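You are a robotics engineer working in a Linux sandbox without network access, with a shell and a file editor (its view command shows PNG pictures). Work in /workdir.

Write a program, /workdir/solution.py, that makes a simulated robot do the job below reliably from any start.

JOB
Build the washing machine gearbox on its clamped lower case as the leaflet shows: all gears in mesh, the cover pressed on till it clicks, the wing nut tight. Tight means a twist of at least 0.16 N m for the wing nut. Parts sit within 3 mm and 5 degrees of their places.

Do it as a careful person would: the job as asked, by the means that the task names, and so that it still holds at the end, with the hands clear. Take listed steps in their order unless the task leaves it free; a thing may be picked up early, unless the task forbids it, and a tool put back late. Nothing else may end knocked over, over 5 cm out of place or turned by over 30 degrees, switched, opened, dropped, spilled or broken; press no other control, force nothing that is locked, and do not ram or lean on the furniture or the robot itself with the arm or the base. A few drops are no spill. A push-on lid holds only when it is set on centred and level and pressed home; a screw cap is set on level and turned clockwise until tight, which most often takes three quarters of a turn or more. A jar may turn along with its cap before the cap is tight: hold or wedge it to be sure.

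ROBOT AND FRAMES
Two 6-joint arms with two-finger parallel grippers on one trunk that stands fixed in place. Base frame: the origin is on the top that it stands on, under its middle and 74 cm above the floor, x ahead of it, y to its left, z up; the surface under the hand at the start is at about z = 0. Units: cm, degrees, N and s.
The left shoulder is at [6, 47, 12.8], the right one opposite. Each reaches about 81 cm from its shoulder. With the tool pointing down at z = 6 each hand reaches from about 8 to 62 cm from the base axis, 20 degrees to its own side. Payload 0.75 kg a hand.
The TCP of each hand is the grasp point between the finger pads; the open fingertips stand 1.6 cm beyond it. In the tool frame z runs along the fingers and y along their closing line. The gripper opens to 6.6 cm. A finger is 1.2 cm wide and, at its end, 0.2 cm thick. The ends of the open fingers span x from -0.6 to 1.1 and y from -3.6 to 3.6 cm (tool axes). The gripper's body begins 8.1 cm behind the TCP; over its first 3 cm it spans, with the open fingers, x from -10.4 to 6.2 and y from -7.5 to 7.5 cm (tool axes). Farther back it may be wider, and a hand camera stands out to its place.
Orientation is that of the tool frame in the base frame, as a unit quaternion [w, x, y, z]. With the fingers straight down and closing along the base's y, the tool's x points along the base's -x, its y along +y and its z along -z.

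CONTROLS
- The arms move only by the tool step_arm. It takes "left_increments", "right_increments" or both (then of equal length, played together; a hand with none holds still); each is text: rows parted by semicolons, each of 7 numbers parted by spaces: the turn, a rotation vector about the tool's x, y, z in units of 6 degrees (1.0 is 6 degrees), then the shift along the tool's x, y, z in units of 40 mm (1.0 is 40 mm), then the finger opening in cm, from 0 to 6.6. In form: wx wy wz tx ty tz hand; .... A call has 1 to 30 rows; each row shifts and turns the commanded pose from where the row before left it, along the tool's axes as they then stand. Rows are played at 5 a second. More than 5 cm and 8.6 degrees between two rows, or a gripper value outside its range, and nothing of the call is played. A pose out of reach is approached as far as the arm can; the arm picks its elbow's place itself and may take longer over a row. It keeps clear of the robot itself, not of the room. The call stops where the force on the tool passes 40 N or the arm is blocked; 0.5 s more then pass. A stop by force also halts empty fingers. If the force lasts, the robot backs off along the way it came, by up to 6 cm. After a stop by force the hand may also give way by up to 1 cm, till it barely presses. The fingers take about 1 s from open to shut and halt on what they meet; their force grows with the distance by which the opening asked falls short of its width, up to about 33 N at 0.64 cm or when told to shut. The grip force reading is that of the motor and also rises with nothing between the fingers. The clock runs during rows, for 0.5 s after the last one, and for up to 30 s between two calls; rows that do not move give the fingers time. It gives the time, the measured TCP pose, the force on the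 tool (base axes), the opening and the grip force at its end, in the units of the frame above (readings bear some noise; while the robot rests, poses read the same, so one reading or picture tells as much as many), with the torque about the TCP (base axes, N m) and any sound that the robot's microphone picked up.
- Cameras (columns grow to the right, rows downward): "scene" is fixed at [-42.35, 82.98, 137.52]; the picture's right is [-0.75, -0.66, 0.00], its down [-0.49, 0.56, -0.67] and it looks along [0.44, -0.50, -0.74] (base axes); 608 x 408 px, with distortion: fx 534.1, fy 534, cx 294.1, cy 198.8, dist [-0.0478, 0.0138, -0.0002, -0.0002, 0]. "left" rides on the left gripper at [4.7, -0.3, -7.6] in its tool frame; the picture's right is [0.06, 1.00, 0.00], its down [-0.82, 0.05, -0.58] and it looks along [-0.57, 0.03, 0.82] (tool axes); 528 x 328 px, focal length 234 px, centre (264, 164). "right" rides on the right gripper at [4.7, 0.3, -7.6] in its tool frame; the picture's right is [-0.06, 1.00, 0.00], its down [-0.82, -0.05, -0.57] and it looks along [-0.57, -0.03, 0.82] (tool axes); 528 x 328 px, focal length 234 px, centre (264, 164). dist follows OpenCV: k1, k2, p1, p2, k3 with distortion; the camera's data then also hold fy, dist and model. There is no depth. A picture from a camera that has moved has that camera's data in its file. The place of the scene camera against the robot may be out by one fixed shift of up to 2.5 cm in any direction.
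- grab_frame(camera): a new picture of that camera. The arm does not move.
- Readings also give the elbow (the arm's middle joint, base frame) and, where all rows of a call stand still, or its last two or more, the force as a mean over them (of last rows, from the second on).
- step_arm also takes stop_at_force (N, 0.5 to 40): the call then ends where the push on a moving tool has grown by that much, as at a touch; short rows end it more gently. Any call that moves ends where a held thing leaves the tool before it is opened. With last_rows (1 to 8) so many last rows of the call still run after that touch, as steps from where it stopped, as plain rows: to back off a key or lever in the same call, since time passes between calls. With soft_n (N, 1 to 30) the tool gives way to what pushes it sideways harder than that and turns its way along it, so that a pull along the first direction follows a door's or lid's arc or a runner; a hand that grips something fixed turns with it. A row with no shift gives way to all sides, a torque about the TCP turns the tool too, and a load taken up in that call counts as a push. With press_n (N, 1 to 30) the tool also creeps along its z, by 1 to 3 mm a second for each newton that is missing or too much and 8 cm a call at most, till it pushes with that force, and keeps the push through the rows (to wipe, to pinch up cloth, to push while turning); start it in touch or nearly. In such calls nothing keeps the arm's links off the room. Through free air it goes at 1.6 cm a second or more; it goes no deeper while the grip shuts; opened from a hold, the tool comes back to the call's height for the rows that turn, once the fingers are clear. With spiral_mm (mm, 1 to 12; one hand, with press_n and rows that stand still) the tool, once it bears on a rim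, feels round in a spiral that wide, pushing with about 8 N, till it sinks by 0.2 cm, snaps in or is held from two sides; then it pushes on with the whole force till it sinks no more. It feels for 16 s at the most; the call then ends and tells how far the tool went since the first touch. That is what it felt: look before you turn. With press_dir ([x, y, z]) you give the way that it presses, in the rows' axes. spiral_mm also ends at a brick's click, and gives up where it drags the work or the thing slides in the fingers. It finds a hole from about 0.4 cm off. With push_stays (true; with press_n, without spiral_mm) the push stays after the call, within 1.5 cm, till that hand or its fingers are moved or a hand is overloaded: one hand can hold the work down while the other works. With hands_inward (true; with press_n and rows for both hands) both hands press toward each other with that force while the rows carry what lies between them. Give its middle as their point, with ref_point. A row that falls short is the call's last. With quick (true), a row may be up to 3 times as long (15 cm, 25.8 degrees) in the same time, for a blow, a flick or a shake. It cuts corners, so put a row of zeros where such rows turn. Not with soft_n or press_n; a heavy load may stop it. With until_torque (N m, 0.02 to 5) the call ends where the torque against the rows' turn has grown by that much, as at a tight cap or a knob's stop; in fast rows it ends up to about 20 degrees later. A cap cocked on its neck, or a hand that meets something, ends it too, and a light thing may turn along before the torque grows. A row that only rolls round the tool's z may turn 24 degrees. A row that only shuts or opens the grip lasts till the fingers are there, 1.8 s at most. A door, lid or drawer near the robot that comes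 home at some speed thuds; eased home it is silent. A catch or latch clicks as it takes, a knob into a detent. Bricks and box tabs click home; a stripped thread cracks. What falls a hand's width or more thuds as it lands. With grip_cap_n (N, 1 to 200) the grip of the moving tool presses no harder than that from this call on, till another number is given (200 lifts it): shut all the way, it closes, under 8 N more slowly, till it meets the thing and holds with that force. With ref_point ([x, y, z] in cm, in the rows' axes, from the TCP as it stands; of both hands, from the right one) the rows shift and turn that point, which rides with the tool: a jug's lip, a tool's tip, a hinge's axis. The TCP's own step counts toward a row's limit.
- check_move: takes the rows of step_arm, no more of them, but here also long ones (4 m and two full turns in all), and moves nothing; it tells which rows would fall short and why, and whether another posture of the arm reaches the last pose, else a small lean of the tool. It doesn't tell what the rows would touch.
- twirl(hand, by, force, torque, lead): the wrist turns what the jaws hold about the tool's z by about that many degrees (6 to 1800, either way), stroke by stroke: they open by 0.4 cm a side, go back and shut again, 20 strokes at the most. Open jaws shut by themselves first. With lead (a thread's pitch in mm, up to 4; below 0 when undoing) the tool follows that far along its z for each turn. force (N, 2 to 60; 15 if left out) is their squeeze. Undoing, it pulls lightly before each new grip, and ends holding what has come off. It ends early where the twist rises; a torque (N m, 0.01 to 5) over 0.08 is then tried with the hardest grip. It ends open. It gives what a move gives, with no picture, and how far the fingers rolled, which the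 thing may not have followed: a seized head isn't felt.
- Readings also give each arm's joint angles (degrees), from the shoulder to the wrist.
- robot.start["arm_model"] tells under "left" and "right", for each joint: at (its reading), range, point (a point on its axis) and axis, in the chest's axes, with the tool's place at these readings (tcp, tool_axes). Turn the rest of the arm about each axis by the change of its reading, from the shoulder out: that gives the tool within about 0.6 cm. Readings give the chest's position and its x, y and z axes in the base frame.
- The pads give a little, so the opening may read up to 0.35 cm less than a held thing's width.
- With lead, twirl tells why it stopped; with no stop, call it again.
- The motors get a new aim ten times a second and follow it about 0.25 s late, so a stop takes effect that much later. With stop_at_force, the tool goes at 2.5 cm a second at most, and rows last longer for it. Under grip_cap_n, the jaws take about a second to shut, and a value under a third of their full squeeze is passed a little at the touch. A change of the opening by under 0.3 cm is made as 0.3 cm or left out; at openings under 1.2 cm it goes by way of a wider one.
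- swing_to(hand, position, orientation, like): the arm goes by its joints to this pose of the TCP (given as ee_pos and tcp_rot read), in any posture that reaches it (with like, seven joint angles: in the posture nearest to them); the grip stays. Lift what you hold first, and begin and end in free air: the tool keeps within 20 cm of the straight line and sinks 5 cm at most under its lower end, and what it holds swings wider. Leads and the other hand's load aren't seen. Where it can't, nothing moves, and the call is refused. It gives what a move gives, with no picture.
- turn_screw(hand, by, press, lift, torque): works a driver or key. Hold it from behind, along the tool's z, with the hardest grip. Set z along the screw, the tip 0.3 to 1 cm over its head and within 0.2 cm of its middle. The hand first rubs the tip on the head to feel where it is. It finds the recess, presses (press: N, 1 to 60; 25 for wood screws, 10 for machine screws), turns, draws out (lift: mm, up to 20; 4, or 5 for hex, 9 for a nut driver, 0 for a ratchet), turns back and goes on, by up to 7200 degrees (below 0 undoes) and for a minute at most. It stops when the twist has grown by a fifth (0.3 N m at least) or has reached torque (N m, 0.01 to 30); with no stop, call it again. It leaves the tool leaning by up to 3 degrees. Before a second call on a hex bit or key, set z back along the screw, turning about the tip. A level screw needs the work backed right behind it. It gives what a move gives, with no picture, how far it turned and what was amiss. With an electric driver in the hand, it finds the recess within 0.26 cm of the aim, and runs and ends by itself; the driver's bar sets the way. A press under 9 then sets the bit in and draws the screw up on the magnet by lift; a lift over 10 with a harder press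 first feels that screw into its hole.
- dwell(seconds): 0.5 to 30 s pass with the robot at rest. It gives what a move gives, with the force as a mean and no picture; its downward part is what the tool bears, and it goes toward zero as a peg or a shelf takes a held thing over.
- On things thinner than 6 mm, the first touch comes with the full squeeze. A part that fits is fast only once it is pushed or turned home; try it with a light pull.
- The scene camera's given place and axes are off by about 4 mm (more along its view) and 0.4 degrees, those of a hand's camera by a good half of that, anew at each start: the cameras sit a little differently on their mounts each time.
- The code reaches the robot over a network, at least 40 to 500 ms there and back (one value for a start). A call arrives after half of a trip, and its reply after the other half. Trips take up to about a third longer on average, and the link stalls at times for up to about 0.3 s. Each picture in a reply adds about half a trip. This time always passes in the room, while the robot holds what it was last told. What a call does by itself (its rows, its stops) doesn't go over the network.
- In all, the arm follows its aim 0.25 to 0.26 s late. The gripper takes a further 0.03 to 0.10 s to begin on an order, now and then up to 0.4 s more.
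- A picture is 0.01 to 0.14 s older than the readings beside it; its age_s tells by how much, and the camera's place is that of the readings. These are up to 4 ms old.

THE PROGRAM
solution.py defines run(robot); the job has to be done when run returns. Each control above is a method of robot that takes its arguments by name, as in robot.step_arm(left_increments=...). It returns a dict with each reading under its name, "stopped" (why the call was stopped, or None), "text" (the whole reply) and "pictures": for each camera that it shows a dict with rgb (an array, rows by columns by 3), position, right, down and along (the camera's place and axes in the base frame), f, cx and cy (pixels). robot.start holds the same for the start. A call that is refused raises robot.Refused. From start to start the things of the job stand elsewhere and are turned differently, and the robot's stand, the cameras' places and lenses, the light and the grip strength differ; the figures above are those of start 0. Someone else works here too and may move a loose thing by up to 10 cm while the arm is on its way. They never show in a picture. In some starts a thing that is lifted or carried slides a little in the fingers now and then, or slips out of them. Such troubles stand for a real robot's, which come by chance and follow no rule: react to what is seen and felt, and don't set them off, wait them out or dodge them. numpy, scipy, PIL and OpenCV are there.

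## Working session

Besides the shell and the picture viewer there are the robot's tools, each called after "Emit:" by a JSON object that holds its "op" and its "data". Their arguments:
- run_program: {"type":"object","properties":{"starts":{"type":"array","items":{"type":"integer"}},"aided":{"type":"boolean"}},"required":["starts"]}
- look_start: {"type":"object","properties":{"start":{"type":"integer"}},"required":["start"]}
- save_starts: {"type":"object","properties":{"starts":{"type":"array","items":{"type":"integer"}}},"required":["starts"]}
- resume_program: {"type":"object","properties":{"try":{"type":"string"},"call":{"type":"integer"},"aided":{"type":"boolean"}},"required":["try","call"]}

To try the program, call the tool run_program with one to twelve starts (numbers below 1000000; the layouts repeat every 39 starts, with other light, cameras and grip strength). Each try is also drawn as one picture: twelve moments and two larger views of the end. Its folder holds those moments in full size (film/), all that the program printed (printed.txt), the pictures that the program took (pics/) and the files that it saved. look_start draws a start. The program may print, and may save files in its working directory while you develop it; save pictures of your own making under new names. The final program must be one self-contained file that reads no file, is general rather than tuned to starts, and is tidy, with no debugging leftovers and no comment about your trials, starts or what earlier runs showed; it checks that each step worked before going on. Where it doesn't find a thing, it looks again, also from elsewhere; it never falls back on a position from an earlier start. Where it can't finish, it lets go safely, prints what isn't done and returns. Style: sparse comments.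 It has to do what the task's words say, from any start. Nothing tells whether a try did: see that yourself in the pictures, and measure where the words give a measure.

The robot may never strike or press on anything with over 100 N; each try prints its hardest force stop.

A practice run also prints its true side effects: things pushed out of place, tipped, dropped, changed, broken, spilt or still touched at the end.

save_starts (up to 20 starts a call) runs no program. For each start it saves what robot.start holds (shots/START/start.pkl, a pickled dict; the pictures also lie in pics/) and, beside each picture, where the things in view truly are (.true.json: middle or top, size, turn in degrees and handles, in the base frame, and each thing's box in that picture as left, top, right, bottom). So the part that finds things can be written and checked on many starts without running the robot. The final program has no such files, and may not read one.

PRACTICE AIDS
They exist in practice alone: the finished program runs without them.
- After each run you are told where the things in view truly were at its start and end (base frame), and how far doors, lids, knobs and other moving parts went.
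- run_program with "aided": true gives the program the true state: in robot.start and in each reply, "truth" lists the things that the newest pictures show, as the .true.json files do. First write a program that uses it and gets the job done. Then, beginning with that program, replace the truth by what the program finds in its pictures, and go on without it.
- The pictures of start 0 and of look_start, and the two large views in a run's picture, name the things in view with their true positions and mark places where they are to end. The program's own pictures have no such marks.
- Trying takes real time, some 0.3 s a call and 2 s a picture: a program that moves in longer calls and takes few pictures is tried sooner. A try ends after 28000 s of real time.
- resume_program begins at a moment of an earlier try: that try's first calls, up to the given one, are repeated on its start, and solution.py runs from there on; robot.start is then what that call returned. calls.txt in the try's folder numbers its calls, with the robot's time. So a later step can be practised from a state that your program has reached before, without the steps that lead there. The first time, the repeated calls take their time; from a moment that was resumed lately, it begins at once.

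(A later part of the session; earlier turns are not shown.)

View /workdir/start0/pics/000_scene.png

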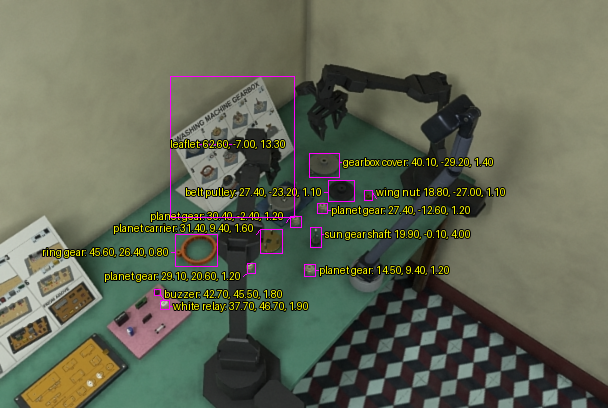

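```bash
cd /workdir && cat dev/off.py dev/show.py dev/ed.py; ls runs | tail -30; cat runs/014_start8/say.txt | cut -c1-200 | head -150
```

```text
"""offline helpers"""
import sys,glob,pickle,time
sys.path.insert(0,'/workdir/dev')
from plot import plot,grid
for f in sorted(glob.glob('/workdir/src/*.py')): exec(compile(open(f).read(),f,'exec'))
np.set_printoptions(precision=2,suppress=True,linewidth=200)
LOG=[]
def note(tag,**k): LOG.append(dict(tag=tag,**k))
def load(r): return pickle.load(open(glob.glob(f'/workdir/runs/{r}/log.pkl')[0],'rb'))
class Fake:
    def __init__(s,L): s.start=L[0]['start']
def draw(rgb,fit,size=300,label='',whole=False):
    if 'drawn' not in fit: return np.zeros((8,8,3),np.uint8)
    uv,w=fit['drawn']; lo=np.clip(uv.min(0)-10,0,[500,300]).astype(int); hi=np.clip(uv.max(0)+11,lo+10,[528,328]).astype(int)
    if whole: lo,hi=np.array([0,0]),np.array([528,328])
    sc=size/max(hi-lo)
    im=(255*(rgb[lo[1]:hi[1],lo[0]:hi[0],::-1]/255.)**.7).astype(np.uint8); im=cv2.resize(im,None,fx=sc,fy=sc,interpolation=cv2.INTER_CUBIC)
    for p,ww in zip(uv,w): cv2.circle(im,tuple(np.round((p-lo+.5)*sc-.5).astype(int).tolist()),int(sc>2.5),(255,0,0) if ww>.5 else (0,0,255),-1)
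    im=im[::-1,::-1].copy(); cv2.putText(im,label,(2,13),0,.45,(255,255,255),1); return im
"""show.py RUN FROM TO [filter] [whole]: fits between two call numbers"""
import sys; sys.path.insert(0,'/workdir/dev')
from off import *
ims=[]; whole='whole' in sys.argv; a=[x for x in sys.argv[1:] if x!='whole']
while a:
    run,lo,hi,flt=a[:4]; a=a[4:]
    for e in load(run):
        if e['tag']=='pic':
            pic=e
            if flt=='pic' and int(lo)<=e['n']<=int(hi):
                im=(255*(e['pic']['rgb'][::-1,::-1,::-1]/255.)**.75).astype(np.uint8).copy(); cv2.putText(im,'%s #%d'%(run,e['n']),(2,13),0,.45,(255,255,255),1); ims.append(im); whole=True
        if e['tag']=='fit' and int(lo)<=pic['n']<=int(hi) and (flt=='.' or flt in e['kind']):
            ims.append(draw(pic['pic']['rgb'],e['fit'],528 if whole else 260,'#%d %s %.2f %s %s'%(pic['n'],e['kind'][:12],e['fit']['score'],'%.1f'%e['colour'] if 'colour' in e else '','' if e.get('stands',1) else '!'),whole))
print(len(ims)); grid(ims[:24],min(len(ims),(3 if len(ims)>4 else 2) if whole else 6))
class F:
    def __init__(s,p): s.p='/workdir/'+p; s.s=open(s.p).read()
    def rep(s,a,b):
        assert s.s.count(a)==1,(s.s.count(a),a); s.s=s.s.replace(a,b); open(s.p,'w').write(s.s); return s
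    def cut(s,a,z,b):
        i=s.s.index(a); j=s.s.index(z,i+1) if z else len(s.s); s.s=s.s[:i]+b+s.s[j:]; open(s.p,'w').write(s.s); return s
009_start15
009_start2
009_start3
009_start6
009_start8
009_start9
010_start11
010_start15
010_start2
010_start3
010_start8
010_start9
011_start0
011_start3
011_start8
011_start9
012_start0
013_start0
014_start0
014_start1
014_start10
014_start11
014_start2
014_start3
014_start4
014_start5
014_start6
014_start7
014_start8
014_start9
[20 74s] survey misses []
[23 86s] seated square drive 0.65 [ 0.51 -0.08  1.22 -0.01  0.01  0.07]
[25 91s] seated square drive 0.60 [-1.39  0.14  2.28  0.05 -0.02  0.06]
[27 95s] seated square drive 0.76 [-0.36  0.02 -0.26 -0.    0.01  0.04]
[27 95s] ==== checkpoint planet carrier
[27 95s] plan planet carrier [39.13 11.54] cost 4.1
[34 108s] grasp planet carrier right miss [0.03 0.05 0.1 ] q [62. 52. 48. -7. 60. 21.] {T [-0.38 -0.19  0.05] yaw -1 tilt 0/0.0 foot 0.0}
[35 110s] width 4.94
[37 113s] held 0.73 [ 0.29 -0.18 -0.21 -0.02 -0.01  0.02] {T [-0.33 -0.27 -0.02] yaw -1 tilt 0/0.2 foot 1.0}
[39 118s] line up [0.29 0.13 0.61] {T [-0.66 -0.2  -0.07] yaw -0 tilt 0/0.3 foot 5.1}
[44 126s] line up [-0.14  0.04 -0.04] {T [-0.63 -0.23 -0.1 ] yaw -1 tilt 0/0.2 foot 4.5}
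[50 140s] lower 1.35 -> 1.39 [ 0.04 -0.26 -0.04 -0.02  0.01] [-0.5, -1.4, -1.3]
[53 147s] lower 0.05 -> 0.08 [-0.04 -0.05  0.11 -0.    0.03] [-0.7, -3.0, -1.6]
[54 149s] lower -0.30 -> 0.06 [ 0.46 -0.66 -0.2   0.02  0.02] [-1.5, -4.3, 2.0]
[58 154s] seated planet carrier 0.68 [ 0.07 -0.25 -0.36 -0.01  0.    0.03]
[58 154s] TRUTH {T [-0.68 -0.21  0.05] yaw -1 tilt 0/0.0 foot 2.2}
[58 154s] ==== checkpoint planet gear
[58 154s] plan planet gear [ 18.53 -15.76] cost 0.0
[68 173s] grasp planet gear right miss [-0.01  0.02 -0.02] q [ 67.   7. 120.   1.  55.   6.] {T [-0.74 -0.1   0.  ] yaw 13 tilt 0/0.0 foot 0.0}
[69 175s] width 1.69
[71 178s] held 0.64 [ 0.21  1.2   0.47 -0.12 -0.06  0.17] {T [-0.75 -0.   -0.14] yaw 13 tilt 0/1.1 foot 1.5}
[73 182s] line up [ 0.17 -0.03  0.71] {T [-0.65 -0.2  -0.15] yaw 14 tilt 1/0.7 foot 6.2}
[75 185s] line up [-0.    0.04 -0.16] {T [-0.69 -0.17 -0.1 ] yaw 14 tilt 1/0.4 foot 5.3}
[76 189s] lower 1.70 -> 1.91 [ 0.22 -0.07 -0.1   0.04 -0.05] [-3.8, -5.5, -3.3]
[77 194s] lower -0.30 -> 0.20 [-0.09 -0.15  0.06  0.01 -0.03] [-4.5, -7.7, 1.1]
[81 198s] seated planet gear 0.63 [ 0.03 -0.21  0.58 -0.05 -0.05  0.24]
[81 198s] TRUTH {T [-0.69 -0.23  0.  ] yaw 14 tilt 0/0.0 foot 3.0}
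[81 198s] ==== checkpoint planet gear
[81 198s] plan planet gear [24.18  3.19] cost 0.0
[87 209s] grasp planet gear right miss [-0.   -0.07  0.13] q [69. 42. 63.  1. 78. -7.] {T [-0.58 -0.07  0.  ] yaw 14 tilt 0/0.0 foot 0.0}
[88 212s] width 1.56
[90 214s] held 0.60 [-0.25  0.52 -8.32 -0.02 -0.09  0.06] {T [-0.58 -0.07 -0.04] yaw 12 tilt 1/0.2 foot 1.9}
[92 219s] line up [ 0.1  -0.1   0.71] {T [-0.67 -0.22 -0.11] yaw 13 tilt 1/0.3 foot 6.2}
[95 223s] line up [-0.02  0.03  0.13] {T [-0.64 -0.17 -0.14] yaw 13 tilt 1/0.5 foot 5.6}
[98 231s] lower 1.70 -> 1.47 [-0.21 -0.04 -0.22 -0.03 -0.13] [-1.6, -1.3, -1.8]
[99 236s] lower -0.30 -> 0.20 [ 0.15 -0.05  0.34  0.01 -0.01] [-3.3, -3.7, 3.8]
[103 241s] seated planet gear 0.64 [-0.42  0.68  1.02 -0.03 -0.07  0.29]
[103 241s] TRUTH {T [-0.74 -0.12  0.  ] yaw 14 tilt 0/0.0 foot 3.0}
[103 241s] ==== checkpoint planet gear
[103 241s] plan planet gear [15.    5.32] cost 0.0
[110 254s] grasp planet gear right miss [ 0.05 -0.02 -0.13] q [79. 41. 64.  1. 78. 14.] {T [-0.5   0.08  0.  ] yaw 14 tilt 0/0.0 foot 0.0}
[111 256s] width 1.69
[113 259s] held 0.63 [-0.65  0.68  0.45 -0.04 -0.08  0.07] {T [-0.56  0.04 -0.11] yaw 14 tilt 0/0.6 foot 1.5}
[115 264s] line up [-0.18  0.19  0.53] {T [-0.75 -0.09 -0.05] yaw 14 tilt 1/0.2 foot 6.1}
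[117 267s] line up [-0.08  0.   -0.2 ] {T [-0.74 -0.11 -0.05] yaw 14 tilt 1/0.1 foot 5.4}
[122 279s] lower 1.70 -> 1.60 [-0.19 -0.03  0.06  0.06 -0.09] [0.2, 0.4, -0.3]
[123 283s] lower -0.30 -> 0.13 [ 0.14 -0.17 -0.05  0.04  0.04] [-2.7, -4.2, 3.9]
[127 289s] seated planet gear 0.61 [ 0.4   0.08  0.49 -0.01  0.    0.21]
[127 289s] TRUTH {T [-0.71 -0.1   0.  ] yaw 14 tilt 0/0.0 foot 3.0}
[127 289s] ==== checkpoint planet gear
[127 289s] plan planet gear [37.77 -0.36] cost 0.1
[134 302s] grasp planet gear right miss [0.05 0.01 0.1 ] q [ 55.  50.  47.   1.  86. -22.] {T [-0.59 -0.22  0.  ] yaw 14 tilt 0/0.0 foot 0.0}
[135 303s] width 1.56
[137 306s] held 0.62 [-0.29  0.54  7.71 -0.03 -0.09 -0.02] {T [-0.63 -0.18 -0.13] yaw 13 tilt 0/0.7 foot 1.6}
[139 310s] line up [ 0.07 -0.09  0.34] {T [-0.71 -0.25 -0.17] yaw 13 tilt 1/0.3 foot 5.9}
[143 316s] line up [-0.04 -0.03 -0.06] {T [-0.72 -0.19 -0.16] yaw 13 tilt 1/0.8 foot 5.4}
[144 321s] lower 1.70 -> 1.51 [-0.29 -0.16  0.04 -0.05 -0.07] [-1.1, -1.4, -0.9]
[145 325s] lower -0.30 -> 0.01 [ 0.17  0.    0.09 -0.01  0.01] [-3.5, -2.8, 4.2]
[149 330s] seated planet gear 0.65 [ 0.51  0.94 -0.95 -0.06 -0.05  0.27]
[149 330s] TRUTH {T [-0.74 -0.19  0.  ] yaw 13 tilt 0/0.0 foot 3.0}
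[149 330s] ==== checkpoint sun gear shaft
[149 330s] plan sun gear shaft [26.87 20.22] cost inf
[149 330s] stage left [18.5  1.5] cost 0.7
[158 354s] grasp sun gear shaft left miss [-0.07 -0.03  0.11] q [-53.   6. 118.   1.  56.   3.] {T [-0.13 -0.39  0.  ] yaw -1 tilt 0/0.0 foot 0.0}
[159 356s] width 1.09
[161 358s] held 0.60 [-0.12 -0.25  0.43 -0.01  0.02  0.04] {T [-0.14 -0.38 -0.06] yaw -1 tilt 0/0.3 foot 1.3}
[168 372s] plan sun gear shaft [18.49  1.42] cost 0.0
[175 393s] grasp sun gear shaft right miss [-0.03  0.   -0.01] q [74. 34. 74.  1. 75.  3.] {T [-0.6  -0.05  0.  ] yaw -1 tilt 0/0.0 foot 0.0}
[176 395s] width 1.09
[178 397s] held 0.60 [ 0.12 -0.05 -0.86  0.02 -0.01 -0.05] {T [-0.54 -0.09  0.06] yaw -1 tilt 0/0.3 foot 1.7}
[180 402s] line up [-0.28 -0.29  0.3 ] {T [-0.7  -0.19  0.01] yaw 0 tilt 1/0.5 foot 6.1}
[183 407s] line up [ 0.05 -0.01  0.06] {T [-0.72 -0.26  0.05] yaw -1 tilt 0/0.4 foot 5.9}
[186 415s] lower 1.00 -> 0.86 [-0.05 -0.16 -0.17  0.05  0.01] [-1.6, -1.0, 0.2]
[187 418s] lower -0.30 -> -0.03 [ 0.07  0.14 -0.03 -0.   -0.  ] [1.9, 0.7, 11.6]
[191 424s] seated sun gear shaft 0.60 [ 0.47  0.22 -3.78  0.   -0.    0.15]
[191 424s] TRUTH {T [-0.71 -0.21  0.  ] yaw -4 tilt 0/0.0 foot 3.0}
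[191 424s] ==== checkpoint ring gear
[191 424s] plan ring gear [40.95 29.37] cost inf
[191 424s] stage left [18.5  3. ] cost 1.5
[194 434s] TROUBLE the ring gear is not where it was
[194 434s] ==== checkpoint trouble
[198 443s] ==== checkpoint ring gear
[198 443s] plan ring gear [42.16 23.61] cost inf
[198 443s] stage left [18.5  3. ] cost 1.3
[205 459s] grasp ring gear left miss [-0.    0.08 -0.  ] q [-28.  26.  93.   1.  61.  24.] {T [-0.35 -0.33  0.  ] yaw -1 tilt 0/0.0 foot 0.0}
[206 460s] width 1.09
[208 462s] held 0.80 [ 0.01 -0.42  2.28 -0.05 -0.11 -0.05] {T [-0.28 -0.36  0.02] yaw -0 tilt 0/0.2 foot 1.3}
[215 476s] plan ring gear [18.68  2.62] cost 0.3
[225 504s] grasp ring gear right miss [ 0.07 -0.05 -0.01] q [71. 31. 85.  1. 67. 51.] {T [-0.52 -0.1   0.  ] yaw -1 tilt 0/0.0 foot 0.0}
[226 506s] width 1.09
[228 508s] held 0.73 [ 0.24  0.18 -1.89  0.07 -0.11 -0.02] {T [-0.51 -0.06  0.04] yaw -1 tilt 0/0.4 foot 1.5}
[230 514s] line up [ 0.07 -0.1   0.42] {T [-0.7  -0.17  0.1 ] yaw -1 tilt 0/0.2 foot 11.8}
[233 519s] line up [ 0.11 -0.03  0.08] {T [-0.74 -0.16  0.02] yaw -0 tilt 1/0.3 foot 11.4}
[236 525s] line up [ 0.02 -0.    0.49] {T [-0.72 -0.2   0.12] yaw -1 tilt 1/0.2 foot 6.4}
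[238 528s] line up [ 0.03  0.04 -0.01] {T [-0.74 -0.22  0.13] yaw -0 tilt 1/0.1 foot 6.0}
[239 532s] lower 2.00 -> 2.10 [-0.02 -0.13  0.19 -0.01 -0.01] [2.1, 2.9, -3.2]
[241 538s] lower 1.00 -> 1.08 [-0.06 -0.03  0.33 -0.03 -0.  ] [2.4, 2.4, -3.6]
[242 542s] lower -0.30 -> -0.08 [-0.15 -0.1   0.12 -0.01 -0.01] [6.0, 5.8, -1.3]
[246 547s] seated ring gear 0.67 [ 0.17  0.31 -0.1   0.   -0.01  0.01]
[246 547s] TRUTH {T [-0.72 -0.2   0.  ] yaw -1 tilt 0/0.0 foot 3.0}
[246 547s] ==== checkpoint cover
[246 547s] plan cover [  7.82 -26.78] cost 1.1
[260 578s] grasp cover right miss [ 0.05 -0.11 -0.06] q [ 84.  -9. 141.   1.  58.  -0.] {T [-0.94  0.06  0.05] yaw -1 tilt 0/0.0 foot 0.0}
[261 579s] width 2.65
[263 582s] held 0.77 [ 0.19  0.2   0.37  0.02 -0.01  0.06] {T [-0.89  0.1  -0.04] yaw -1 tilt 0/0.0 foot 1.3}
[265 588s] line up [ 0.06 -0.15  0.42] {T [-0.67 -0.24  0.03] yaw -2 tilt 0/0.1 foot 11.8}
[268 592s] line up [-0.04 -0.06 -0.14] {T [-0.67 -0.23  0.09] yaw -1 tilt 0/0.2 foot 11.3}
[269 596s] lower 5.80 -> 5.62 [-0.2  -0.23  0.24  0.16 -0.  ] [-2.9, -4.3, -3.0]
[274 607s] lower 2.40 -> 2.42 [-0.01  0.09  0.2   0.05  0.01] [-3.1, -4.4, -3.1]
[278 616s] lower 0.40 -> 0.30 [-0.04 -0.22 -0.3   0.04  0.01] [-3.0, -2.4, -2.8]
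[279 619s] lower -0.30 -> 0.11 [ 0.26 -0.01 -0.85  0.   -0.  ] [-1.4, -1.4, 4.1]
[280 621s] push 8 0.11 [-2.4, -0.6, 16.6]
[281 622s] push 14 0.10 [-9.8, -10.8, 16.6]
[282 624s] push 20 -0.11 [-2.4, -2.3, 21.5]
[283 625s] TEXT None ['heard: snap']
[283 625s] push 25 -0.37 [-7.1, -7.7, 24.4]
[287 630s] seated cover 0.76 [-0.24 -0.31 -0.05 -0.01  0.    0.02]
[287 630s] TRUTH {T [-0.71 -0.19  0.05] yaw -0 tilt 0/0.0 foot 4.6}
[287 630s] ==== checkpoint belt pulley
[287 630s] plan belt pulley [ 25.81 -52.64] cost 0.8
[303 664s] grasp belt pulley right miss [ 0.04 -0.22  0.16] q [-17.  -8. 141.   1.  57.  -1.] {T [-1.12 -0.06  0.  ] yaw -0 tilt 0/0.0 foot 0.0}
[304 665s] width 2.76
[306 668s] held 0.84 [0.13 0.03 0.06 0.03 0.   0.01] {T [-1.11 -0.04  0.01] yaw -0 tilt 0/0.5 foot 1.7}
[308 675s] line up [-0.03 -0.16  0.37] {T [-0.71 -0.22  0.04] yaw -0 tilt 0/0.1 foot 11.7}
[312 681s] line up [-0.04  0.03 -0.02] {T [-0.71 -0.2   0.05] yaw 0 tilt 1/0.2 foot 11.3}
[313 686s] lower 2.80 -> 2.43 [-0.13  0.77  0.05 -0.16  0.04] [-3.7, -4.3, -0.8]
[314 692s] lower -0.30 -> 0.03 [-0.34 -0.14  0.13  0.   -0.04] [-1.4, -2.2, 8.5]
[318 698s] seated belt pulley 0.85 [-0.42 -0.28 -0.47 -0.   -0.02 -0.01]
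[318 698s] TRUTH {T [-0.71 -0.29  0.  ] yaw -0 tilt 0/0.0 foot 7.6}
[318 698s] ==== checkpoint wing nut
[318 698s] plan wing nut [ 44.04 -29.72] cost 0.7
[324 711s] grasp wing nut right miss [ 0.08 -0.    0.1 ] q [ 23.  21. 101.   1.  60.  75.] {T [-0.94 -0.29  0.  ] yaw 0 tilt 0/0.0 foot 0.0}
[325 713s] width 1.59
[327 715s] held 0.80 [-0.79  1.02  0.01  0.01 -0.03 -0.05] {T [-0.93 -0.32  0.06] yaw -0 tilt 0/1.1 foot 1.7}
[329 721s] line up [-0.3   0.21  0.66] {T [-0.74 -0.18  0.06] yaw -0 tilt 1/0.3 foot 12.0}
[333 728s] line up [ 0.02 -0.07 -0.08] {T [-0.74 -0.19  0.1 ] yaw -0 tilt 2/0.6 foot 11.3}
[334 733s] lower 0.60 -> 0.70 [-0.06 -0.18 -0.02  0.07  0.03] [0.8, 2.3, 3.2]
[339 744s] seated wing nut 0.78 [-0.06 -1.51  2.    0.01 -0.   -0.05]
[339 744s] TRUTH {T [-0.71 -0.19 -0.12] yaw 1 tilt 0/0.0 foot 10.5}
[339 744s] ==== checkpoint tighten
[342 750s] seated wing nut 0.78 [-0.73 -0.41  1.88 -0.03 -0.   -0.06]
[342 750s] [('sun gear', 3.0, 162.0), ('gearbox ', 4.6, -90.0), ('wing nut', 10.5, 89.0)]
[345 763s] stroke 0 [-0.04, -0.06, 0.06] [4.7, 6.0, -1.4]
[348 768s] seated wing nut 0.74 [-1.23  0.14 89.58  0.04 -0.06  0.  ]
[348 768s] [('sun gear', 3.0, 161.0), ('gearbox ', 4.6, -90.0), ('wing nut', 10.5, -1.0)]
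[352 781s] stroke 1 [-0.14, 0.06, 0.03] [4.8, 5.7, -0.6]
[355 786s] seated wing nut 0.75 [-0.43  1.   -5.14 -0.05 -0.04 -0.09]
[355 786s] [('sun gear', 3.0, 161.0), ('gearbox ', 4.6, -90.0), ('wing nut', 10.4, 174.0)]
[359 802s] stroke 2 [0.03, -0.06, 0.04] [4.4, 7.0, -0.2]
[362 807s] seated wing nut 0.75 [-0.67  1.02  2.3  -0.05 -0.04 -0.05]
```

```bash
cd /workdir && grep -n -A45 "checkpoint ring gear" runs/014_start9/say.txt | cut -c1-190 | head -70; echo; grep -A40 "checkpoint ring gear" runs/014_start0/say.txt | cut -c1-190 | head -50
```

```text
72:[167 355s] ==== checkpoint ring gear
73-[167 355s] plan ring gear [42.19 17.77] cost inf
74-[167 355s] stage left [26.  -1.5] cost 0.9
75-[174 372s] grasp ring gear left miss [-0.01 -0.02  0.15] q [-46.  28.  90.   5.  63.  14.] {T [0.01 0.23 0.  ] yaw -1 tilt 0/0.0 foot 0.0}
76-[175 375s] width 1.08
77-[177 378s] held 0.79 [ 0.28  0.27 -0.96 -0.   -0.03  0.02] {T [0.05 0.2  0.02] yaw -1 tilt 0/0.3 foot 1.5}
78-[184 390s] plan ring gear [25.91 -1.73] cost 0.3
79-[193 415s] grasp ring gear right miss [-0.01  0.01  0.04] q [ 61.  41.  66.   3.  74. -43.] {T [-0.17  0.26  0.  ] yaw -1 tilt 0/0.0 foot 0.0}
80-[194 417s] width 1.08
81-[196 419s] held 0.75 [ 0.3   0.23 -1.33 -0.12  0.14 -0.03] {T [-0.2   0.2  -0.03] yaw -0 tilt 0/0.5 foot 1.6}
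82-[198 425s] line up [ 0.01 -0.13  0.46] {T [-0.13  0.16  0.03] yaw -1 tilt 1/0.7 foot 11.8}
83-[200 427s] line up [ 0.08 -0.04  0.06] {T [-0.21  0.18  0.05] yaw -0 tilt 0/0.2 foot 11.4}
84-[205 437s] line up [-0.09  0.03  0.33] {T [-0.14  0.16  0.07] yaw -0 tilt 0/0.2 foot 6.3}
85-[208 441s] line up [-0.04 -0.07  0.05] {T [-0.17  0.11  0.02] yaw -1 tilt 0/0.2 foot 6.0}
86-[211 449s] lower 2.00 -> 2.34 [ 0.35  0.41  0.1  -0.1   0.11] [4.1, 2.6, 0.3]
87-[215 457s] lower 2.00 -> 2.29 [ 0.4   0.31  0.21 -0.07 -0.  ] [6.4, 3.9, 1.2]
88-[219 466s] lower 1.00 -> 1.32 [ 0.42 -0.01 -0.08  0.04  0.06] [5.3, 2.6, 2.9]
89-[225 479s] lower 1.00 -> 1.30 [ 0.01  0.04  0.06  0.05 -0.09] [2.7, 1.4, 3.2]
90-[226 483s] lower -0.30 -> 0.96 [ 0.85  0.71 -0.14 -0.01 -0.03] [-2.0, -1.1, 14.8]
91-[230 488s] seated ring gear 0.24 [-0.35 -2.62 -1.3   0.08  0.23 -0.15]
92-[230 488s] TRUTH {T [-0.02  0.05  2.  ] yaw -1 tilt 5/0.0 foot 4.3}
93-[230 488s] ==== checkpoint cover
94-[230 488s] plan cover [ 37.16 -39.65] cost 0.0
95-[239 506s] grasp cover right miss [-0.05 -0.04  0.08] q [ 12.   5. 123.   3.  53. -13.] {T [-0.33  0.16  0.05] yaw -1 tilt 0/0.0 foot 0.0}
96-[240 508s] width 2.62
97-[242 511s] held 0.83 [-0.41 -0.33  0.18  0.02 -0.02 -0.01] {T [-0.3   0.12 -0.  ] yaw -1 tilt 0/0.2 foot 1.4}
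98-[244 516s] line up [-0.13  0.03  0.35] {T [-0.19  0.11 -0.  ] yaw -0 tilt 1/0.5 foot 11.6}
99-[248 522s] line up [-0.06  0.01 -0.06] {T [-0.16  0.13  0.01] yaw -0 tilt 0/0.2 foot 11.3}
100-[249 525s] lower 5.80 -> 5.60 [ 0.32 -0.07 -0.07  0.09  0.1 ] [-1.1, -0.5, 0.7]
101-[251 531s] lower 2.40 -> 2.40 [ 0.24 -0.53 -0.02  0.16  0.06] [-1.2, -0.9, 2.5]
102-[256 542s] lower 0.40 -> 1.39 [-0.77 -0.74 -0.16  0.11 -0.14] [-2.8, -6.3, 26.5]
103-[262 555s] lower 0.40 -> 1.38 [-0.59 -0.93  0.09  0.17  0.02] [-5.4, -5.8, 28.4]
104-[268 568s] lower 0.40 -> 1.37 [-0.77 -0.75  0.1   0.12 -0.05] [-4.9, -6.0, 27.2]
105-[274 581s] lower 0.40 -> 1.37 [-0.59 -0.93  0.21  0.3   0.07] [-5.0, -3.9, 32.2]
106-[278 590s] lower 0.40 -> 1.41 [-0.61 -0.46  0.3   0.06 -0.06] [-6.1, -5.9, 34.4]
107-[284 603s] lower 0.40 -> 1.38 [-0.88 -0.78  0.21  0.24 -0.04] [-5.5, -5.4, 28.9]
108-[290 616s] lower 0.40 -> 1.39 [-0.65 -0.7   0.45  0.21  0.08] [-5.8, -3.5, 35.7]
109-[296 628s] lower 0.40 -> 1.37 [-0.77 -0.75 -0.01  0.02 -0.19] [-0.9, -8.6, 35.4]
110-[300 638s] lower 0.40 -> 1.32 [-0.67 -0.59  0.1   0.05 -0.02] [-5.3, -5.2, 34.8]
111-[305 648s] lower 0.40 -> 1.41 [-0.63 -0.34  0.44 -0.07 -0.  ] [-6.2, -6.9, 35.1]
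112-[310 659s] lower 0.40 -> 1.35 [-0.81 -1.   -0.14  0.04 -0.2 ] [-1.9, -7.6, 35.5]
113-[316 672s] lower 0.40 -> 0.59 [-0.62 -0.37 -0.33  0.18 -0.05] [-0.4, 1.1, 18.8]
114-[317 676s] lower -0.30 -> 0.52 [-0.79 -1.01 -0.2   0.18 -0.1 ] [-1.0, -3.7, 30.0]
115-[318 677s] push 8 0.54 [-5.6, -4.7, 24.8]
116-[319 679s] push 14 0.53 [-4.2, -5.1, 25.7]
117-[320 680s] TEXT stopped in row 3 (right hand): the force on the tool passed its limit at 47 N (the readings are from after the stop); the commanded pose is now the measured one ['stops s

[185 397s] ==== checkpoint ring gear
[185 397s] plan ring gear [45.69 26.06] cost inf
[185 397s] stage left [20.   1.5] cost 1.4
[196 423s] grasp ring gear left miss [-0.    0.01 -0.11] q [-24.  34.  80.   1.  67.  55.] {T [-0.13  0.3   0.  ] yaw 0 tilt 0/0.0 foot 0.0}
[197 425s] width 1.09
[199 427s] held 0.84 [ 0.17 -0.1   1.66 -0.1  -0.14 -0.04] {T [-0.08  0.3   0.03] yaw 0 tilt 0/0.2 foot 1.6}
[206 442s] plan ring gear [20.09  1.36] cost 0.3
[214 466s] grasp ring gear right miss [-0.04  0.07  0.03] q [71. 30. 87. -1. 62. 51.] {T [0.13 0.04 0.  ] yaw 1 tilt 0/0.0 foot 0.0}
[215 467s] width 1.09
[217 470s] held 0.71 [ 0.71 -0.16 -1.03  0.01 -0.06 -0.03] {T [0.1  0.01 0.08] yaw 1 tilt 0/0.6 foot 1.4}
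[219 475s] line up [-0.05 -0.06  0.42] {T [0.23 0.1  0.02] yaw 1 tilt 0/0.4 foot 11.8}
[221 478s] line up [-0.07  0.09 -0.04] {T [ 0.17  0.19 -0.  ] yaw 1 tilt 1/0.5 foot 11.2}
[224 484s] line up [0.05 0.15 0.42] {T [ 0.25  0.13 -0.03] yaw 1 tilt 1/0.4 foot 6.3}
[226 487s] line up [-0.03  0.    0.05] {T [0.23 0.17 0.06] yaw 1 tilt 1/0.1 foot 5.9}
[227 492s] lower 2.00 -> 2.51 [-0.31 -0.57  0.21  0.09 -0.15] [4.4, 5.2, 2.9]
[233 504s] lower 2.00 -> 2.49 [-0.46 -0.51  0.36  0.04 -0.07] [5.8, 6.6, 3.4]
[238 515s] lower 2.00 -> 2.56 [-0.48 -0.75 -0.3   0.2  -0.17] [5.7, 6.0, 1.9]
[243 526s] lower 2.00 -> 2.50 [-0.27 -0.67 -0.05  0.13 -0.14] [4.5, 6.0, -0.3]
[246 533s] lower 2.00 -> 2.54 [-0.52 -0.65  0.21  0.23 -0.08] [7.3, 7.4, 3.5]
[249 540s] lower 2.00 -> 2.53 [-0.63 -0.69  0.2   0.11 -0.09] [7.9, 7.3, 3.9]
[254 552s] lower 2.00 -> 2.54 [-0.42 -0.61  0.11  0.16 -0.12] [5.6, 6.0, 0.2]
[257 559s] lower 2.00 -> 2.56 [-0.57 -0.53 -0.05  0.13 -0.04] [-0.9, -1.7, -1.6]
[261 568s] lower 2.00 -> 2.43 [-0.34 -0.2   0.09  0.12 -0.04] [5.0, 5.0, 0.4]
[264 575s] lower 2.00 -> 2.59 [-0.25 -0.42  0.12  0.05 -0.08] [2.0, 2.2, -2.4]
[268 584s] lower 2.00 -> 2.53 [-0.42 -0.6   0.45  0.07 -0.08] [7.4, 9.2, 2.8]
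[271 592s] lower 2.00 -> 2.55 [-0.31 -0.57 -0.04  0.22 -0.21] [5.3, 6.7, -0.5]
[274 599s] lower 2.00 -> 2.58 [-0.31 -0.56  0.33  0.16 -0.11] [6.8, 6.1, -0.5]
[278 608s] lower 2.00 -> 2.32 [-0.19 -0.27  0.71  0.05 -0.14] [9.4, 8.2, -0.8]
[278 608s] TROUBLE the ring gear does not go in
[278 608s] ==== checkpoint trouble
[279 609s] Traceback (most recent call last):
  File "solution.py", line 1462, in build
    self.insert()
    ~~~~~~~~~~~^^
  File "solution.py", line 1372, in insert
    seat = self.enter(seat, entry, 8 / kind.radius)
  File "solution.py", line 1361, in enter
    raise Trouble('the %s does not go in' % arm.load.kind.name)
<run_path>.Trouble: the ring gear does not go in

During handling of the above exception, another exception occurred:
```

```bash
cd /workdir && python3 dev/show.py 014_start9 205 231 pic 014_start0 224 280 pic
```

```text
5
```

View /workdir/tmp/a.png

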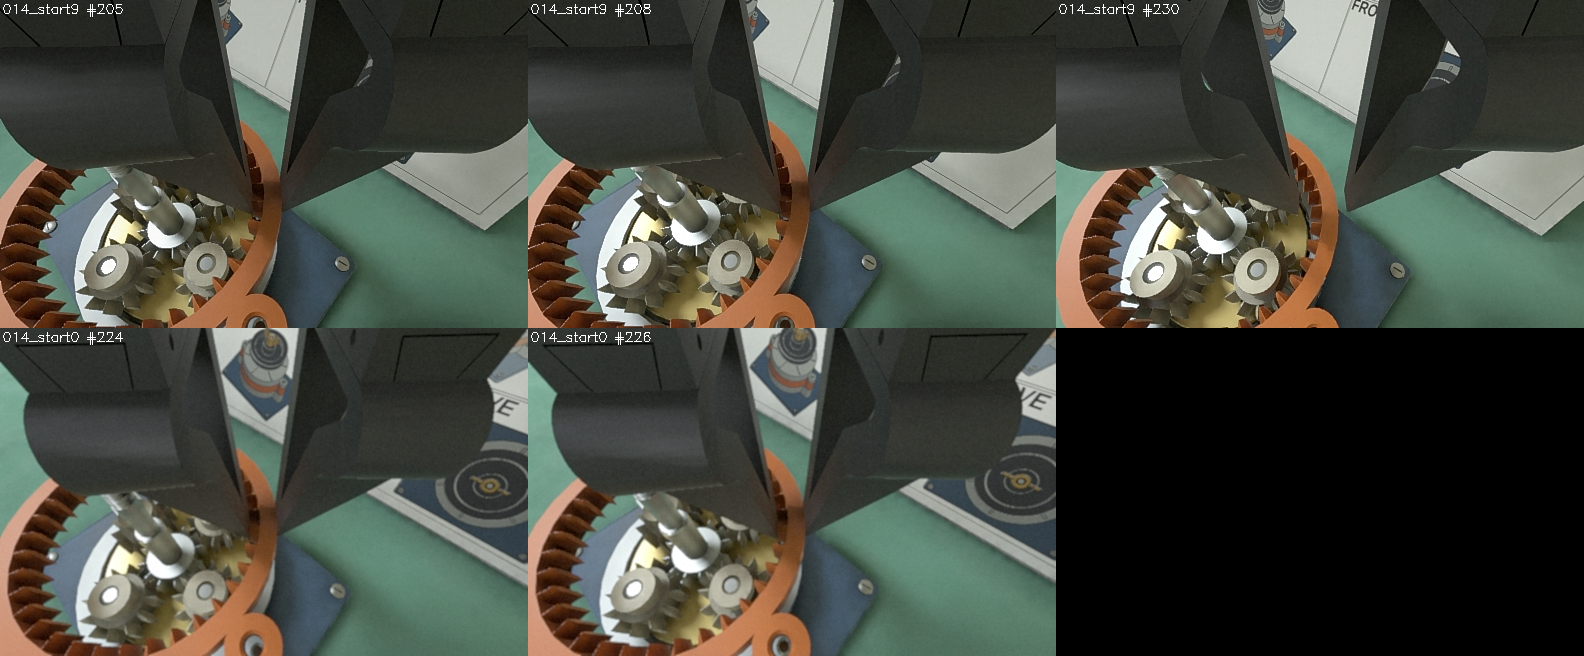

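```bash
cd /workdir && for f in runs/0{09,10,11,12,13,14}_*/say.txt; do if grep -q "left the tool" $f; then echo "== $f"; grep -B4 -A4 "TEXT.*left the tool" $f | grep -v checkpoint | grep -v TROUBLE | cut -c1-150; fi; done 2>/dev/null; grep -h "slid" runs/014_*/say.txt | cut -c1-100
```

```text
== runs/011_start8/say.txt
[163 378s] grasp planet gear right miss [-0.   -0.05  0.04] q [ 55.  50.  47.   1.  86. -22.] {T [-0.54 -0.2   0.  ] yaw 14 tilt 0/0.0 foot 0.0}
[164 380s] width 1.56
[166 382s] held 0.61 [ 0.6   0.98  8.81 -0.04 -0.1   0.02] {T [-0.59 -0.15 -0.04] yaw 14 tilt 1/1.5 foot 1.7}
[168 387s] line up [0.09 0.3  0.84] {T [-0.66 -0.22  0.01] yaw 14 tilt 1/0.3 foot 6.4}
[171 392s] TEXT stopped in row 4 (right hand): the held thing left the tool; the commanded pose is now the measured one ['stopped in row 4 (right hand
[171 392s] Traceback (most recent call last):
  File "solution.py", line 1395, in run
    try: _run(SPY)
         ~~~~^^^^^
== runs/014_start1/say.txt
[226 529s] plan sun gear shaft [25.97 -1.49] cost 0.0
[234 552s] grasp sun gear shaft right miss [-0.03 -0.02 -0.11] q [66. 34. 75. -1. 72. -2.] {T [ 0.35 -0.36  0.  ] yaw -2 tilt 0/0.0 foot 0.0}
[235 554s] width 1.10
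[237 556s] held 0.72 [ 0.07  0.19 -0.42 -0.02 -0.01 -0.05] {T [ 0.32 -0.37  0.1 ] yaw -1 tilt 0/0.4 foot 1.2}
[238 560s] TEXT stopped in row 9 (right hand): the held thing left the tool; the commanded pose is now the measured one ['stopped in row 9 (right hand
[239 561s] dropped sun gear shaft from [37.78 -5.24  6.36] case [38.42 -5.48]
[243 568s] not found [([22.5, -2.5, 1.2], 102)]
== runs/014_start11/say.txt
[128 280s] held 0.57 [-0.58  0.76  0.69 -0.05 -0.03  0.03] {T [ 0.47  0.17 -0.1 ] yaw 13 tilt 0/0.9 foot 1.5}
[130 284s] line up [0.02 0.04 0.62] {T [ 0.54  0.08 -0.2 ] yaw 14 tilt 2/0.9 foot 6.1}
[132 287s] line up [-0.02  0.   -0.  ] {T [ 0.48  0.11 -0.17] yaw 14 tilt 1/0.3 foot 5.5}
[133 290s] lower 1.70 -> 1.60 [0.07 0.   0.06 0.02 0.04] [0.3, 2.1, 1.2]
[134 292s] TEXT stopped in row 5 (right hand): the held thing left the tool; the commanded pose is now the measured one ['stopped in row 5 (right hand
[135 293s] dropped planet gear from [25.31 -5.96  4.1 ] case [28.26 -6.03]
[139 300s] not found [([33.2, 19.1, 1.2], 0), ([28.7, -3.0, 4.2], 0), ([31.7, -5.9, 4.2], 0), ([25.7, -6.0, 4.2], 0)]
== runs/014_start2/say.txt
[170 429s] plan planet gear [14.6  15.19] cost 1.8
[181 450s] grasp planet gear right miss [ 0.07 -0.02  0.22] q [81. 52. 45.  1. 68.  3.] {T [0.3  0.12 0.  ] yaw 13 tilt 0/0.0 foot 0.0}
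[182 452s] width 1.54
[184 454s] held 0.70 [ 1.81  0.6  -6.4  -0.    0.12  0.12] {T [ 0.35  0.22 -0.  ] yaw 14 tilt 1/1.6 foot 1.6}
[185 459s] TEXT stopped in row 14 (right hand): the held thing left the tool; the commanded pose is now the measured one ['stopped in row 14 (right ha
[186 460s] dropped planet gear from [33.18 -2.98  6.57] case [38.64 -5.76]
--
[254 607s] stage left [20.   1.5] cost 1.5
[264 634s] grasp ring gear left miss [-0.03 -0.04 -0.1 ] q [-15.  19. 105.   1.  53. -41.] {T [ 0.45 -0.35  0.  ] yaw -0 tilt 0/0.0 foot 0.0}
[265 636s] width 1.10
[267 638s] held 0.80 [-0.47 -0.06  1.75  0.04  0.06  0.08] {T [ 0.48 -0.31 -0.08] yaw -1 tilt 0/0.1 foot 1.4}
[268 641s] TEXT stopped in row 4 (left hand): the held thing left the tool; the commanded pose is now the measured one ['stopped in row 4 (left hand):
[269 642s] dropped ring gear from [46.91 31.8   4.63] case [38.62 -5.73]
== runs/014_start4/say.txt
[63 156s] held 0.70 [ 0.38  0.08  0.56 -0.01 -0.01  0.08] {T [-0.21  0.09 -0.12] yaw 14 tilt 0/0.6 foot 1.8}
[65 161s] line up [-0.13 -0.15  0.57] {T [-0.22  0.06 -0.13] yaw 15 tilt 0/0.2 foot 6.1}
[67 163s] line up [ 0.01 -0.04  0.06] {T [-0.25  0.06 -0.2 ] yaw 15 tilt 1/0.4 foot 5.5}
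[69 169s] lower 1.70 -> 1.63 [-0.05 -0.09  0.23  0.12  0.08] [-3.4, -1.3, -0.2]
[70 171s] TEXT stopped in row 9 (right hand): the held thing left the tool; the commanded pose is now the measured one ['stopped in row 9 (right hand)
[71 172s] dropped planet gear from [ 42.2  -25.95   3.69] case [ 39.01 -26.05]
[75 179s] not found [([21.8, -7.0, 1.2], 0), ([31.0, 0.0, 1.2], 0), ([25.0, 2.1, 1.2], 0), ([41.7, -26.0, 4.2], 0)]
[58 169s] slid [ 2.48  2.87 -0.89 -0.12  0.05 -0.13]
[137 330s] slid [ 0.8  -1.65 11.33 -0.03 -0.05  0.1 ]
[151 308s] slid [ 1.3   0.38 12.22 -0.01  0.13 -0.04]
[349 700s] slid [-2.93 -1.23 12.2   0.2  -0.02 -0.18]
[41 134s] slid [ 1.46  1.65  0.26 -0.05  0.06 -0.09]
[285 682s] slid [ 0.17 -0.04  1.98 -0.07 -0.02 -0.14]
[211 503s] slid [-1.81 -0.66 -1.16 -0.02  0.04 -0.03]
[110 254s] slid [ 0.79 -0.41 17.2  -0.   -0.36  0.22]
[249 542s] slid [-0.33  0.18  2.39  0.05  0.09 -0.06]
```

```bash
cd /workdir && for s in 2 6 7 10; do echo == $s; grep -B3 -A6 "push 8" runs/014_start$s/say.txt | cut -c1-130; grep "grasp cover" runs/014_start$s/say.txt | cut -c1-100; done; grep -h "heard" runs/014_*/say.txt | cut -c1-100 | sed 's/^\[[0-9]* [0-9]*s\]//' | sort | uniq -c
```

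```text
== 2
[349 828s] lower 2.40 -> 2.09 [ 0.15  0.33 -0.51 -0.12 -0.01] [-5.5, -5.3, -2.9]
[353 838s] lower 0.40 -> 0.33 [-0.06  0.24  0.12 -0.01 -0.  ] [-5.1, -7.2, -1.4]
[354 841s] lower -0.30 -> 0.10 [ 0.12 -0.19 -0.12  0.   -0.01] [-2.3, -1.9, 9.9]
[355 843s] push 8 0.08 [-2.0, -1.4, 14.6]
[356 844s] push 14 0.07 [-0.5, 0.5, 19.3]
[357 846s] push 20 -0.14 [0.0, -0.6, 20.3]
[358 848s] push 25 -0.18 [6.5, 9.1, 16.3]
[362 854s] seated cover 0.81 [ 0.78  0.51 -0.59  0.01  0.    0.05]
[362 854s] TRUTH {T [ 0.09 -0.26  0.15] yaw -1 tilt 0/0.0 foot 4.8}
[362 854s] ==== checkpoint belt pulley
[335 797s] grasp cover right miss [ 0.03 -0.01  0.08] q [ 38.  15. 108.   2.  58.   8.] {T [-0.14 -0
== 6
[240 542s] lower 2.40 -> 2.27 [-0.02 -0.28  0.07  0.05 -0.03] [-2.5, -1.7, -1.8]
[242 547s] lower 0.40 -> 0.32 [ 0.15 -0.1   0.42 -0.02  0.01] [0.0, 1.1, 1.4]
[243 550s] lower -0.30 -> 0.06 [ 0.16  0.02  1.08 -0.04 -0.04] [-1.9, -1.8, 9.9]
[244 552s] push 8 0.06 [-5.8, -3.7, 13.9]
[245 553s] push 14 0.05 [-1.9, -1.3, 21.7]
[246 555s] push 20 0.02 [-0.2, 0.5, 23.8]
[247 556s] push 25 -0.08 [1.3, 2.1, 22.4]
[251 561s] seated cover 0.84 [-0.32  0.06 -0.19 -0.01 -0.    0.03]
[251 561s] TRUTH {T [ 0.02 -0.48  0.15] yaw -0 tilt 0/0.0 foot 4.8}
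[251 561s] ==== checkpoint belt pulley
[229 518s] grasp cover right miss [0.05 0.01 0.11] q [  9.   9. 118.  -4.  53. -23.] {T [-0.08 -0.53
== 7
[306 664s] lower 2.40 -> 2.31 [ 0.13 -0.22 -0.03  0.04  0.07] [0.9, 1.1, 1.7]
[308 669s] lower 0.40 -> 0.59 [-0.09  0.18  1.17 -0.12  0.04] [-2.1, -4.4, 5.9]
[309 672s] lower -0.30 -> 0.41 [-0.27 -0.2   0.67 -0.09 -0.01] [-2.4, -3.5, 14.7]
[310 674s] push 8 0.40 [-5.0, -7.3, 15.1]
[311 675s] push 14 0.04 [-0.7, -0.9, 19.5]
[312 677s] push 20 0.03 [0.4, 1.5, 19.4]
[313 678s] push 25 -0.15 [1.6, 2.8, 20.9]
[317 683s] seated cover 0.85 [ 0.12  0.72 -0.45  0.01 -0.01  0.05]
[317 683s] TRUTH {T [-0.5  -0.29  0.15] yaw -1 tilt 0/0.0 foot 4.8}
[317 683s] ==== checkpoint belt pulley
[293 637s] grasp cover right miss [-0.01  0.01 -0.08] q [ 26.   4. 124.   1.  53.  -7.] {T [-0.76 -0
== 10
[294 597s] lower 2.40 -> 2.13 [ 0.17  0.18  0.01 -0.07 -0.01] [0.8, 0.0, 0.6]
[296 602s] lower 0.40 -> 0.20 [ 0.18  0.11  0.18 -0.   -0.01] [0.1, 0.2, -0.1]
[297 605s] lower -0.30 -> 0.09 [-0.19 -0.26  0.14  0.   -0.03] [-4.3, -5.2, 7.3]
[298 606s] push 8 0.08 [-4.6, -4.9, 9.0]
[299 608s] push 14 0.07 [5.1, 7.9, 16.9]
[300 609s] push 20 0.05 [-0.9, -0.8, 19.6]
[301 610s] push 25 0.04 [1.6, 2.1, 23.2]
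[305 614s] seated cover 0.74 [ 0.41  1.49 -0.79  0.03 -0.    0.05]
[305 614s] TRUTH {T [ 0.69 -0.06  0.15] yaw 0 tilt 0/0.0 foot 4.8}
[305 614s] ==== checkpoint belt pulley
[282 574s] grasp cover right miss [0.06 0.03 0.04] q [ 24.  14. 111.  -4.  53.  -8.] {T [ 0.78 -0.14
      1  TEXT None ['heard: snap']
```

```bash
cd /workdir && grep TRUTH runs/014_start0/say.txt | cut -c1-80; for s in 2 3 5 6 7 10; do echo == $s; grep -A22 "grasp ring gear right" runs/014_start$s/say.txt | grep -B30 "seated ring" | grep -E "lower|seated" | cut -c1-100; done; python3 dev/show.py 014_start0 226 226 . whole
```

```text
[52 139s] TRUTH {T [0.24 0.16 0.05] yaw 1 tilt 0/0.0 foot 2.2}
[72 176s] TRUTH {T [0.16 0.1  0.  ] yaw -13 tilt 0/0.0 foot 3.0}
[93 216s] TRUTH {T [0.16 0.29 0.  ] yaw -14 tilt 0/0.0 foot 3.0}
[117 259s] TRUTH {T [0.18 0.18 0.  ] yaw -7 tilt 0/0.0 foot 3.0}
[158 345s] TRUTH {T [0.2  0.15 0.  ] yaw 10 tilt 0/0.0 foot 3.0}
[185 397s] TRUTH {T [0.15 0.15 0.  ] yaw 4 tilt 0/0.0 foot 3.0}
== 2
[317 755s] lower 2.00 -> 2.20 [ 0.01  0.04  0.13 -0.    0.02] [6.8, 6.9, -0.8]
[319 761s] lower 1.00 -> 1.04 [ 0.25 -0.21  0.05 -0.01 -0.  ] [5.1, 4.7, -0.6]
[320 765s] lower -0.30 -> -0.04 [ 0.05  0.21  0.   -0.06  0.07] [5.5, 6.1, -1.5]
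[324 771s] seated ring gear 0.73 [-0.22 -0.43  0.05 -0.    0.03  0.04]
== 3
[198 442s] lower 2.00 -> 2.05 [-0.17  0.01 -0.02 -0.02 -0.05] [2.6, 3.2, -2.8]
[199 445s] lower 1.00 -> 0.92 [-0.08 -0.19  0.11 -0.03 -0.06] [3.4, 3.0, -2.4]
[200 449s] lower -0.30 -> 0.02 [ 0.09  0.28  0.04 -0.05 -0.02] [1.6, 2.6, -1.5]
[204 454s] seated ring gear 0.77 [-0.07 -0.25 -0.05 -0.01  0.02  0.02]
== 5
[221 525s] lower 2.00 -> 2.10 [-0.06 -0.01  0.18 -0.01 -0.  ] [5.1, 3.7, -2.3]
[223 530s] lower 1.00 -> 1.11 [ 0.1  -0.08  0.3   0.01  0.01] [6.4, 5.6, -1.5]
[224 535s] lower -0.30 -> -0.04 [ 0.12  0.16  0.47 -0.05 -0.02] [4.8, 4.7, 0.7]
[228 540s] seated ring gear 0.78 [ 0.24  0.04 -0.01  0.    0.01  0.01]
== 6
[211 478s] lower 2.00 -> 2.09 [ 0.03  0.11  0.39 -0.02  0.08] [5.7, 2.4, -2.1]
[213 484s] lower 1.00 -> 1.12 [-0.07 -0.01  0.38 -0.03  0.08] [2.5, 1.3, -2.3]
[214 488s] lower -0.30 -> -0.08 [0.13 0.01 0.67 0.01 0.04] [4.2, 3.4, 0.4]
[218 493s] seated ring gear 0.77 [ 0.18 -0.14  0.23  0.01 -0.02 -0.01]
== 7
[277 603s] lower 2.00 -> 1.92 [-0.18 -0.24 -0.03  0.02 -0.02] [6.4, 6.9, -1.1]
[278 606s] lower 1.00 -> 1.04 [-0.17  0.01  0.21  0.03 -0.01] [3.1, 2.6, -2.9]
[279 610s] lower -0.30 -> -0.02 [ 0.07  0.01  0.41  0.03 -0.01] [3.8, 3.8, 0.6]
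[283 615s] seated ring gear 0.80 [ 0.22  0.08 -0.05 -0.    0.01  0.02]
== 10
[263 536s] lower 2.00 -> 2.09 [-0.09 -0.23  0.37 -0.03 -0.03] [6.5, 8.1, 1.7]
[265 541s] lower 1.00 -> 1.02 [-0.18 -0.35  0.37 -0.02 -0.01] [9.6, 10.3, -2.3]
[266 545s] lower -0.30 -> -0.10 [-0.13 -0.17  0.53  0.02 -0.03] [6.5, 6.1, -0.1]
[270 549s] seated ring gear 0.62 [ 0.37  0.33  0.54  0.   -0.02  0.03]
2
```

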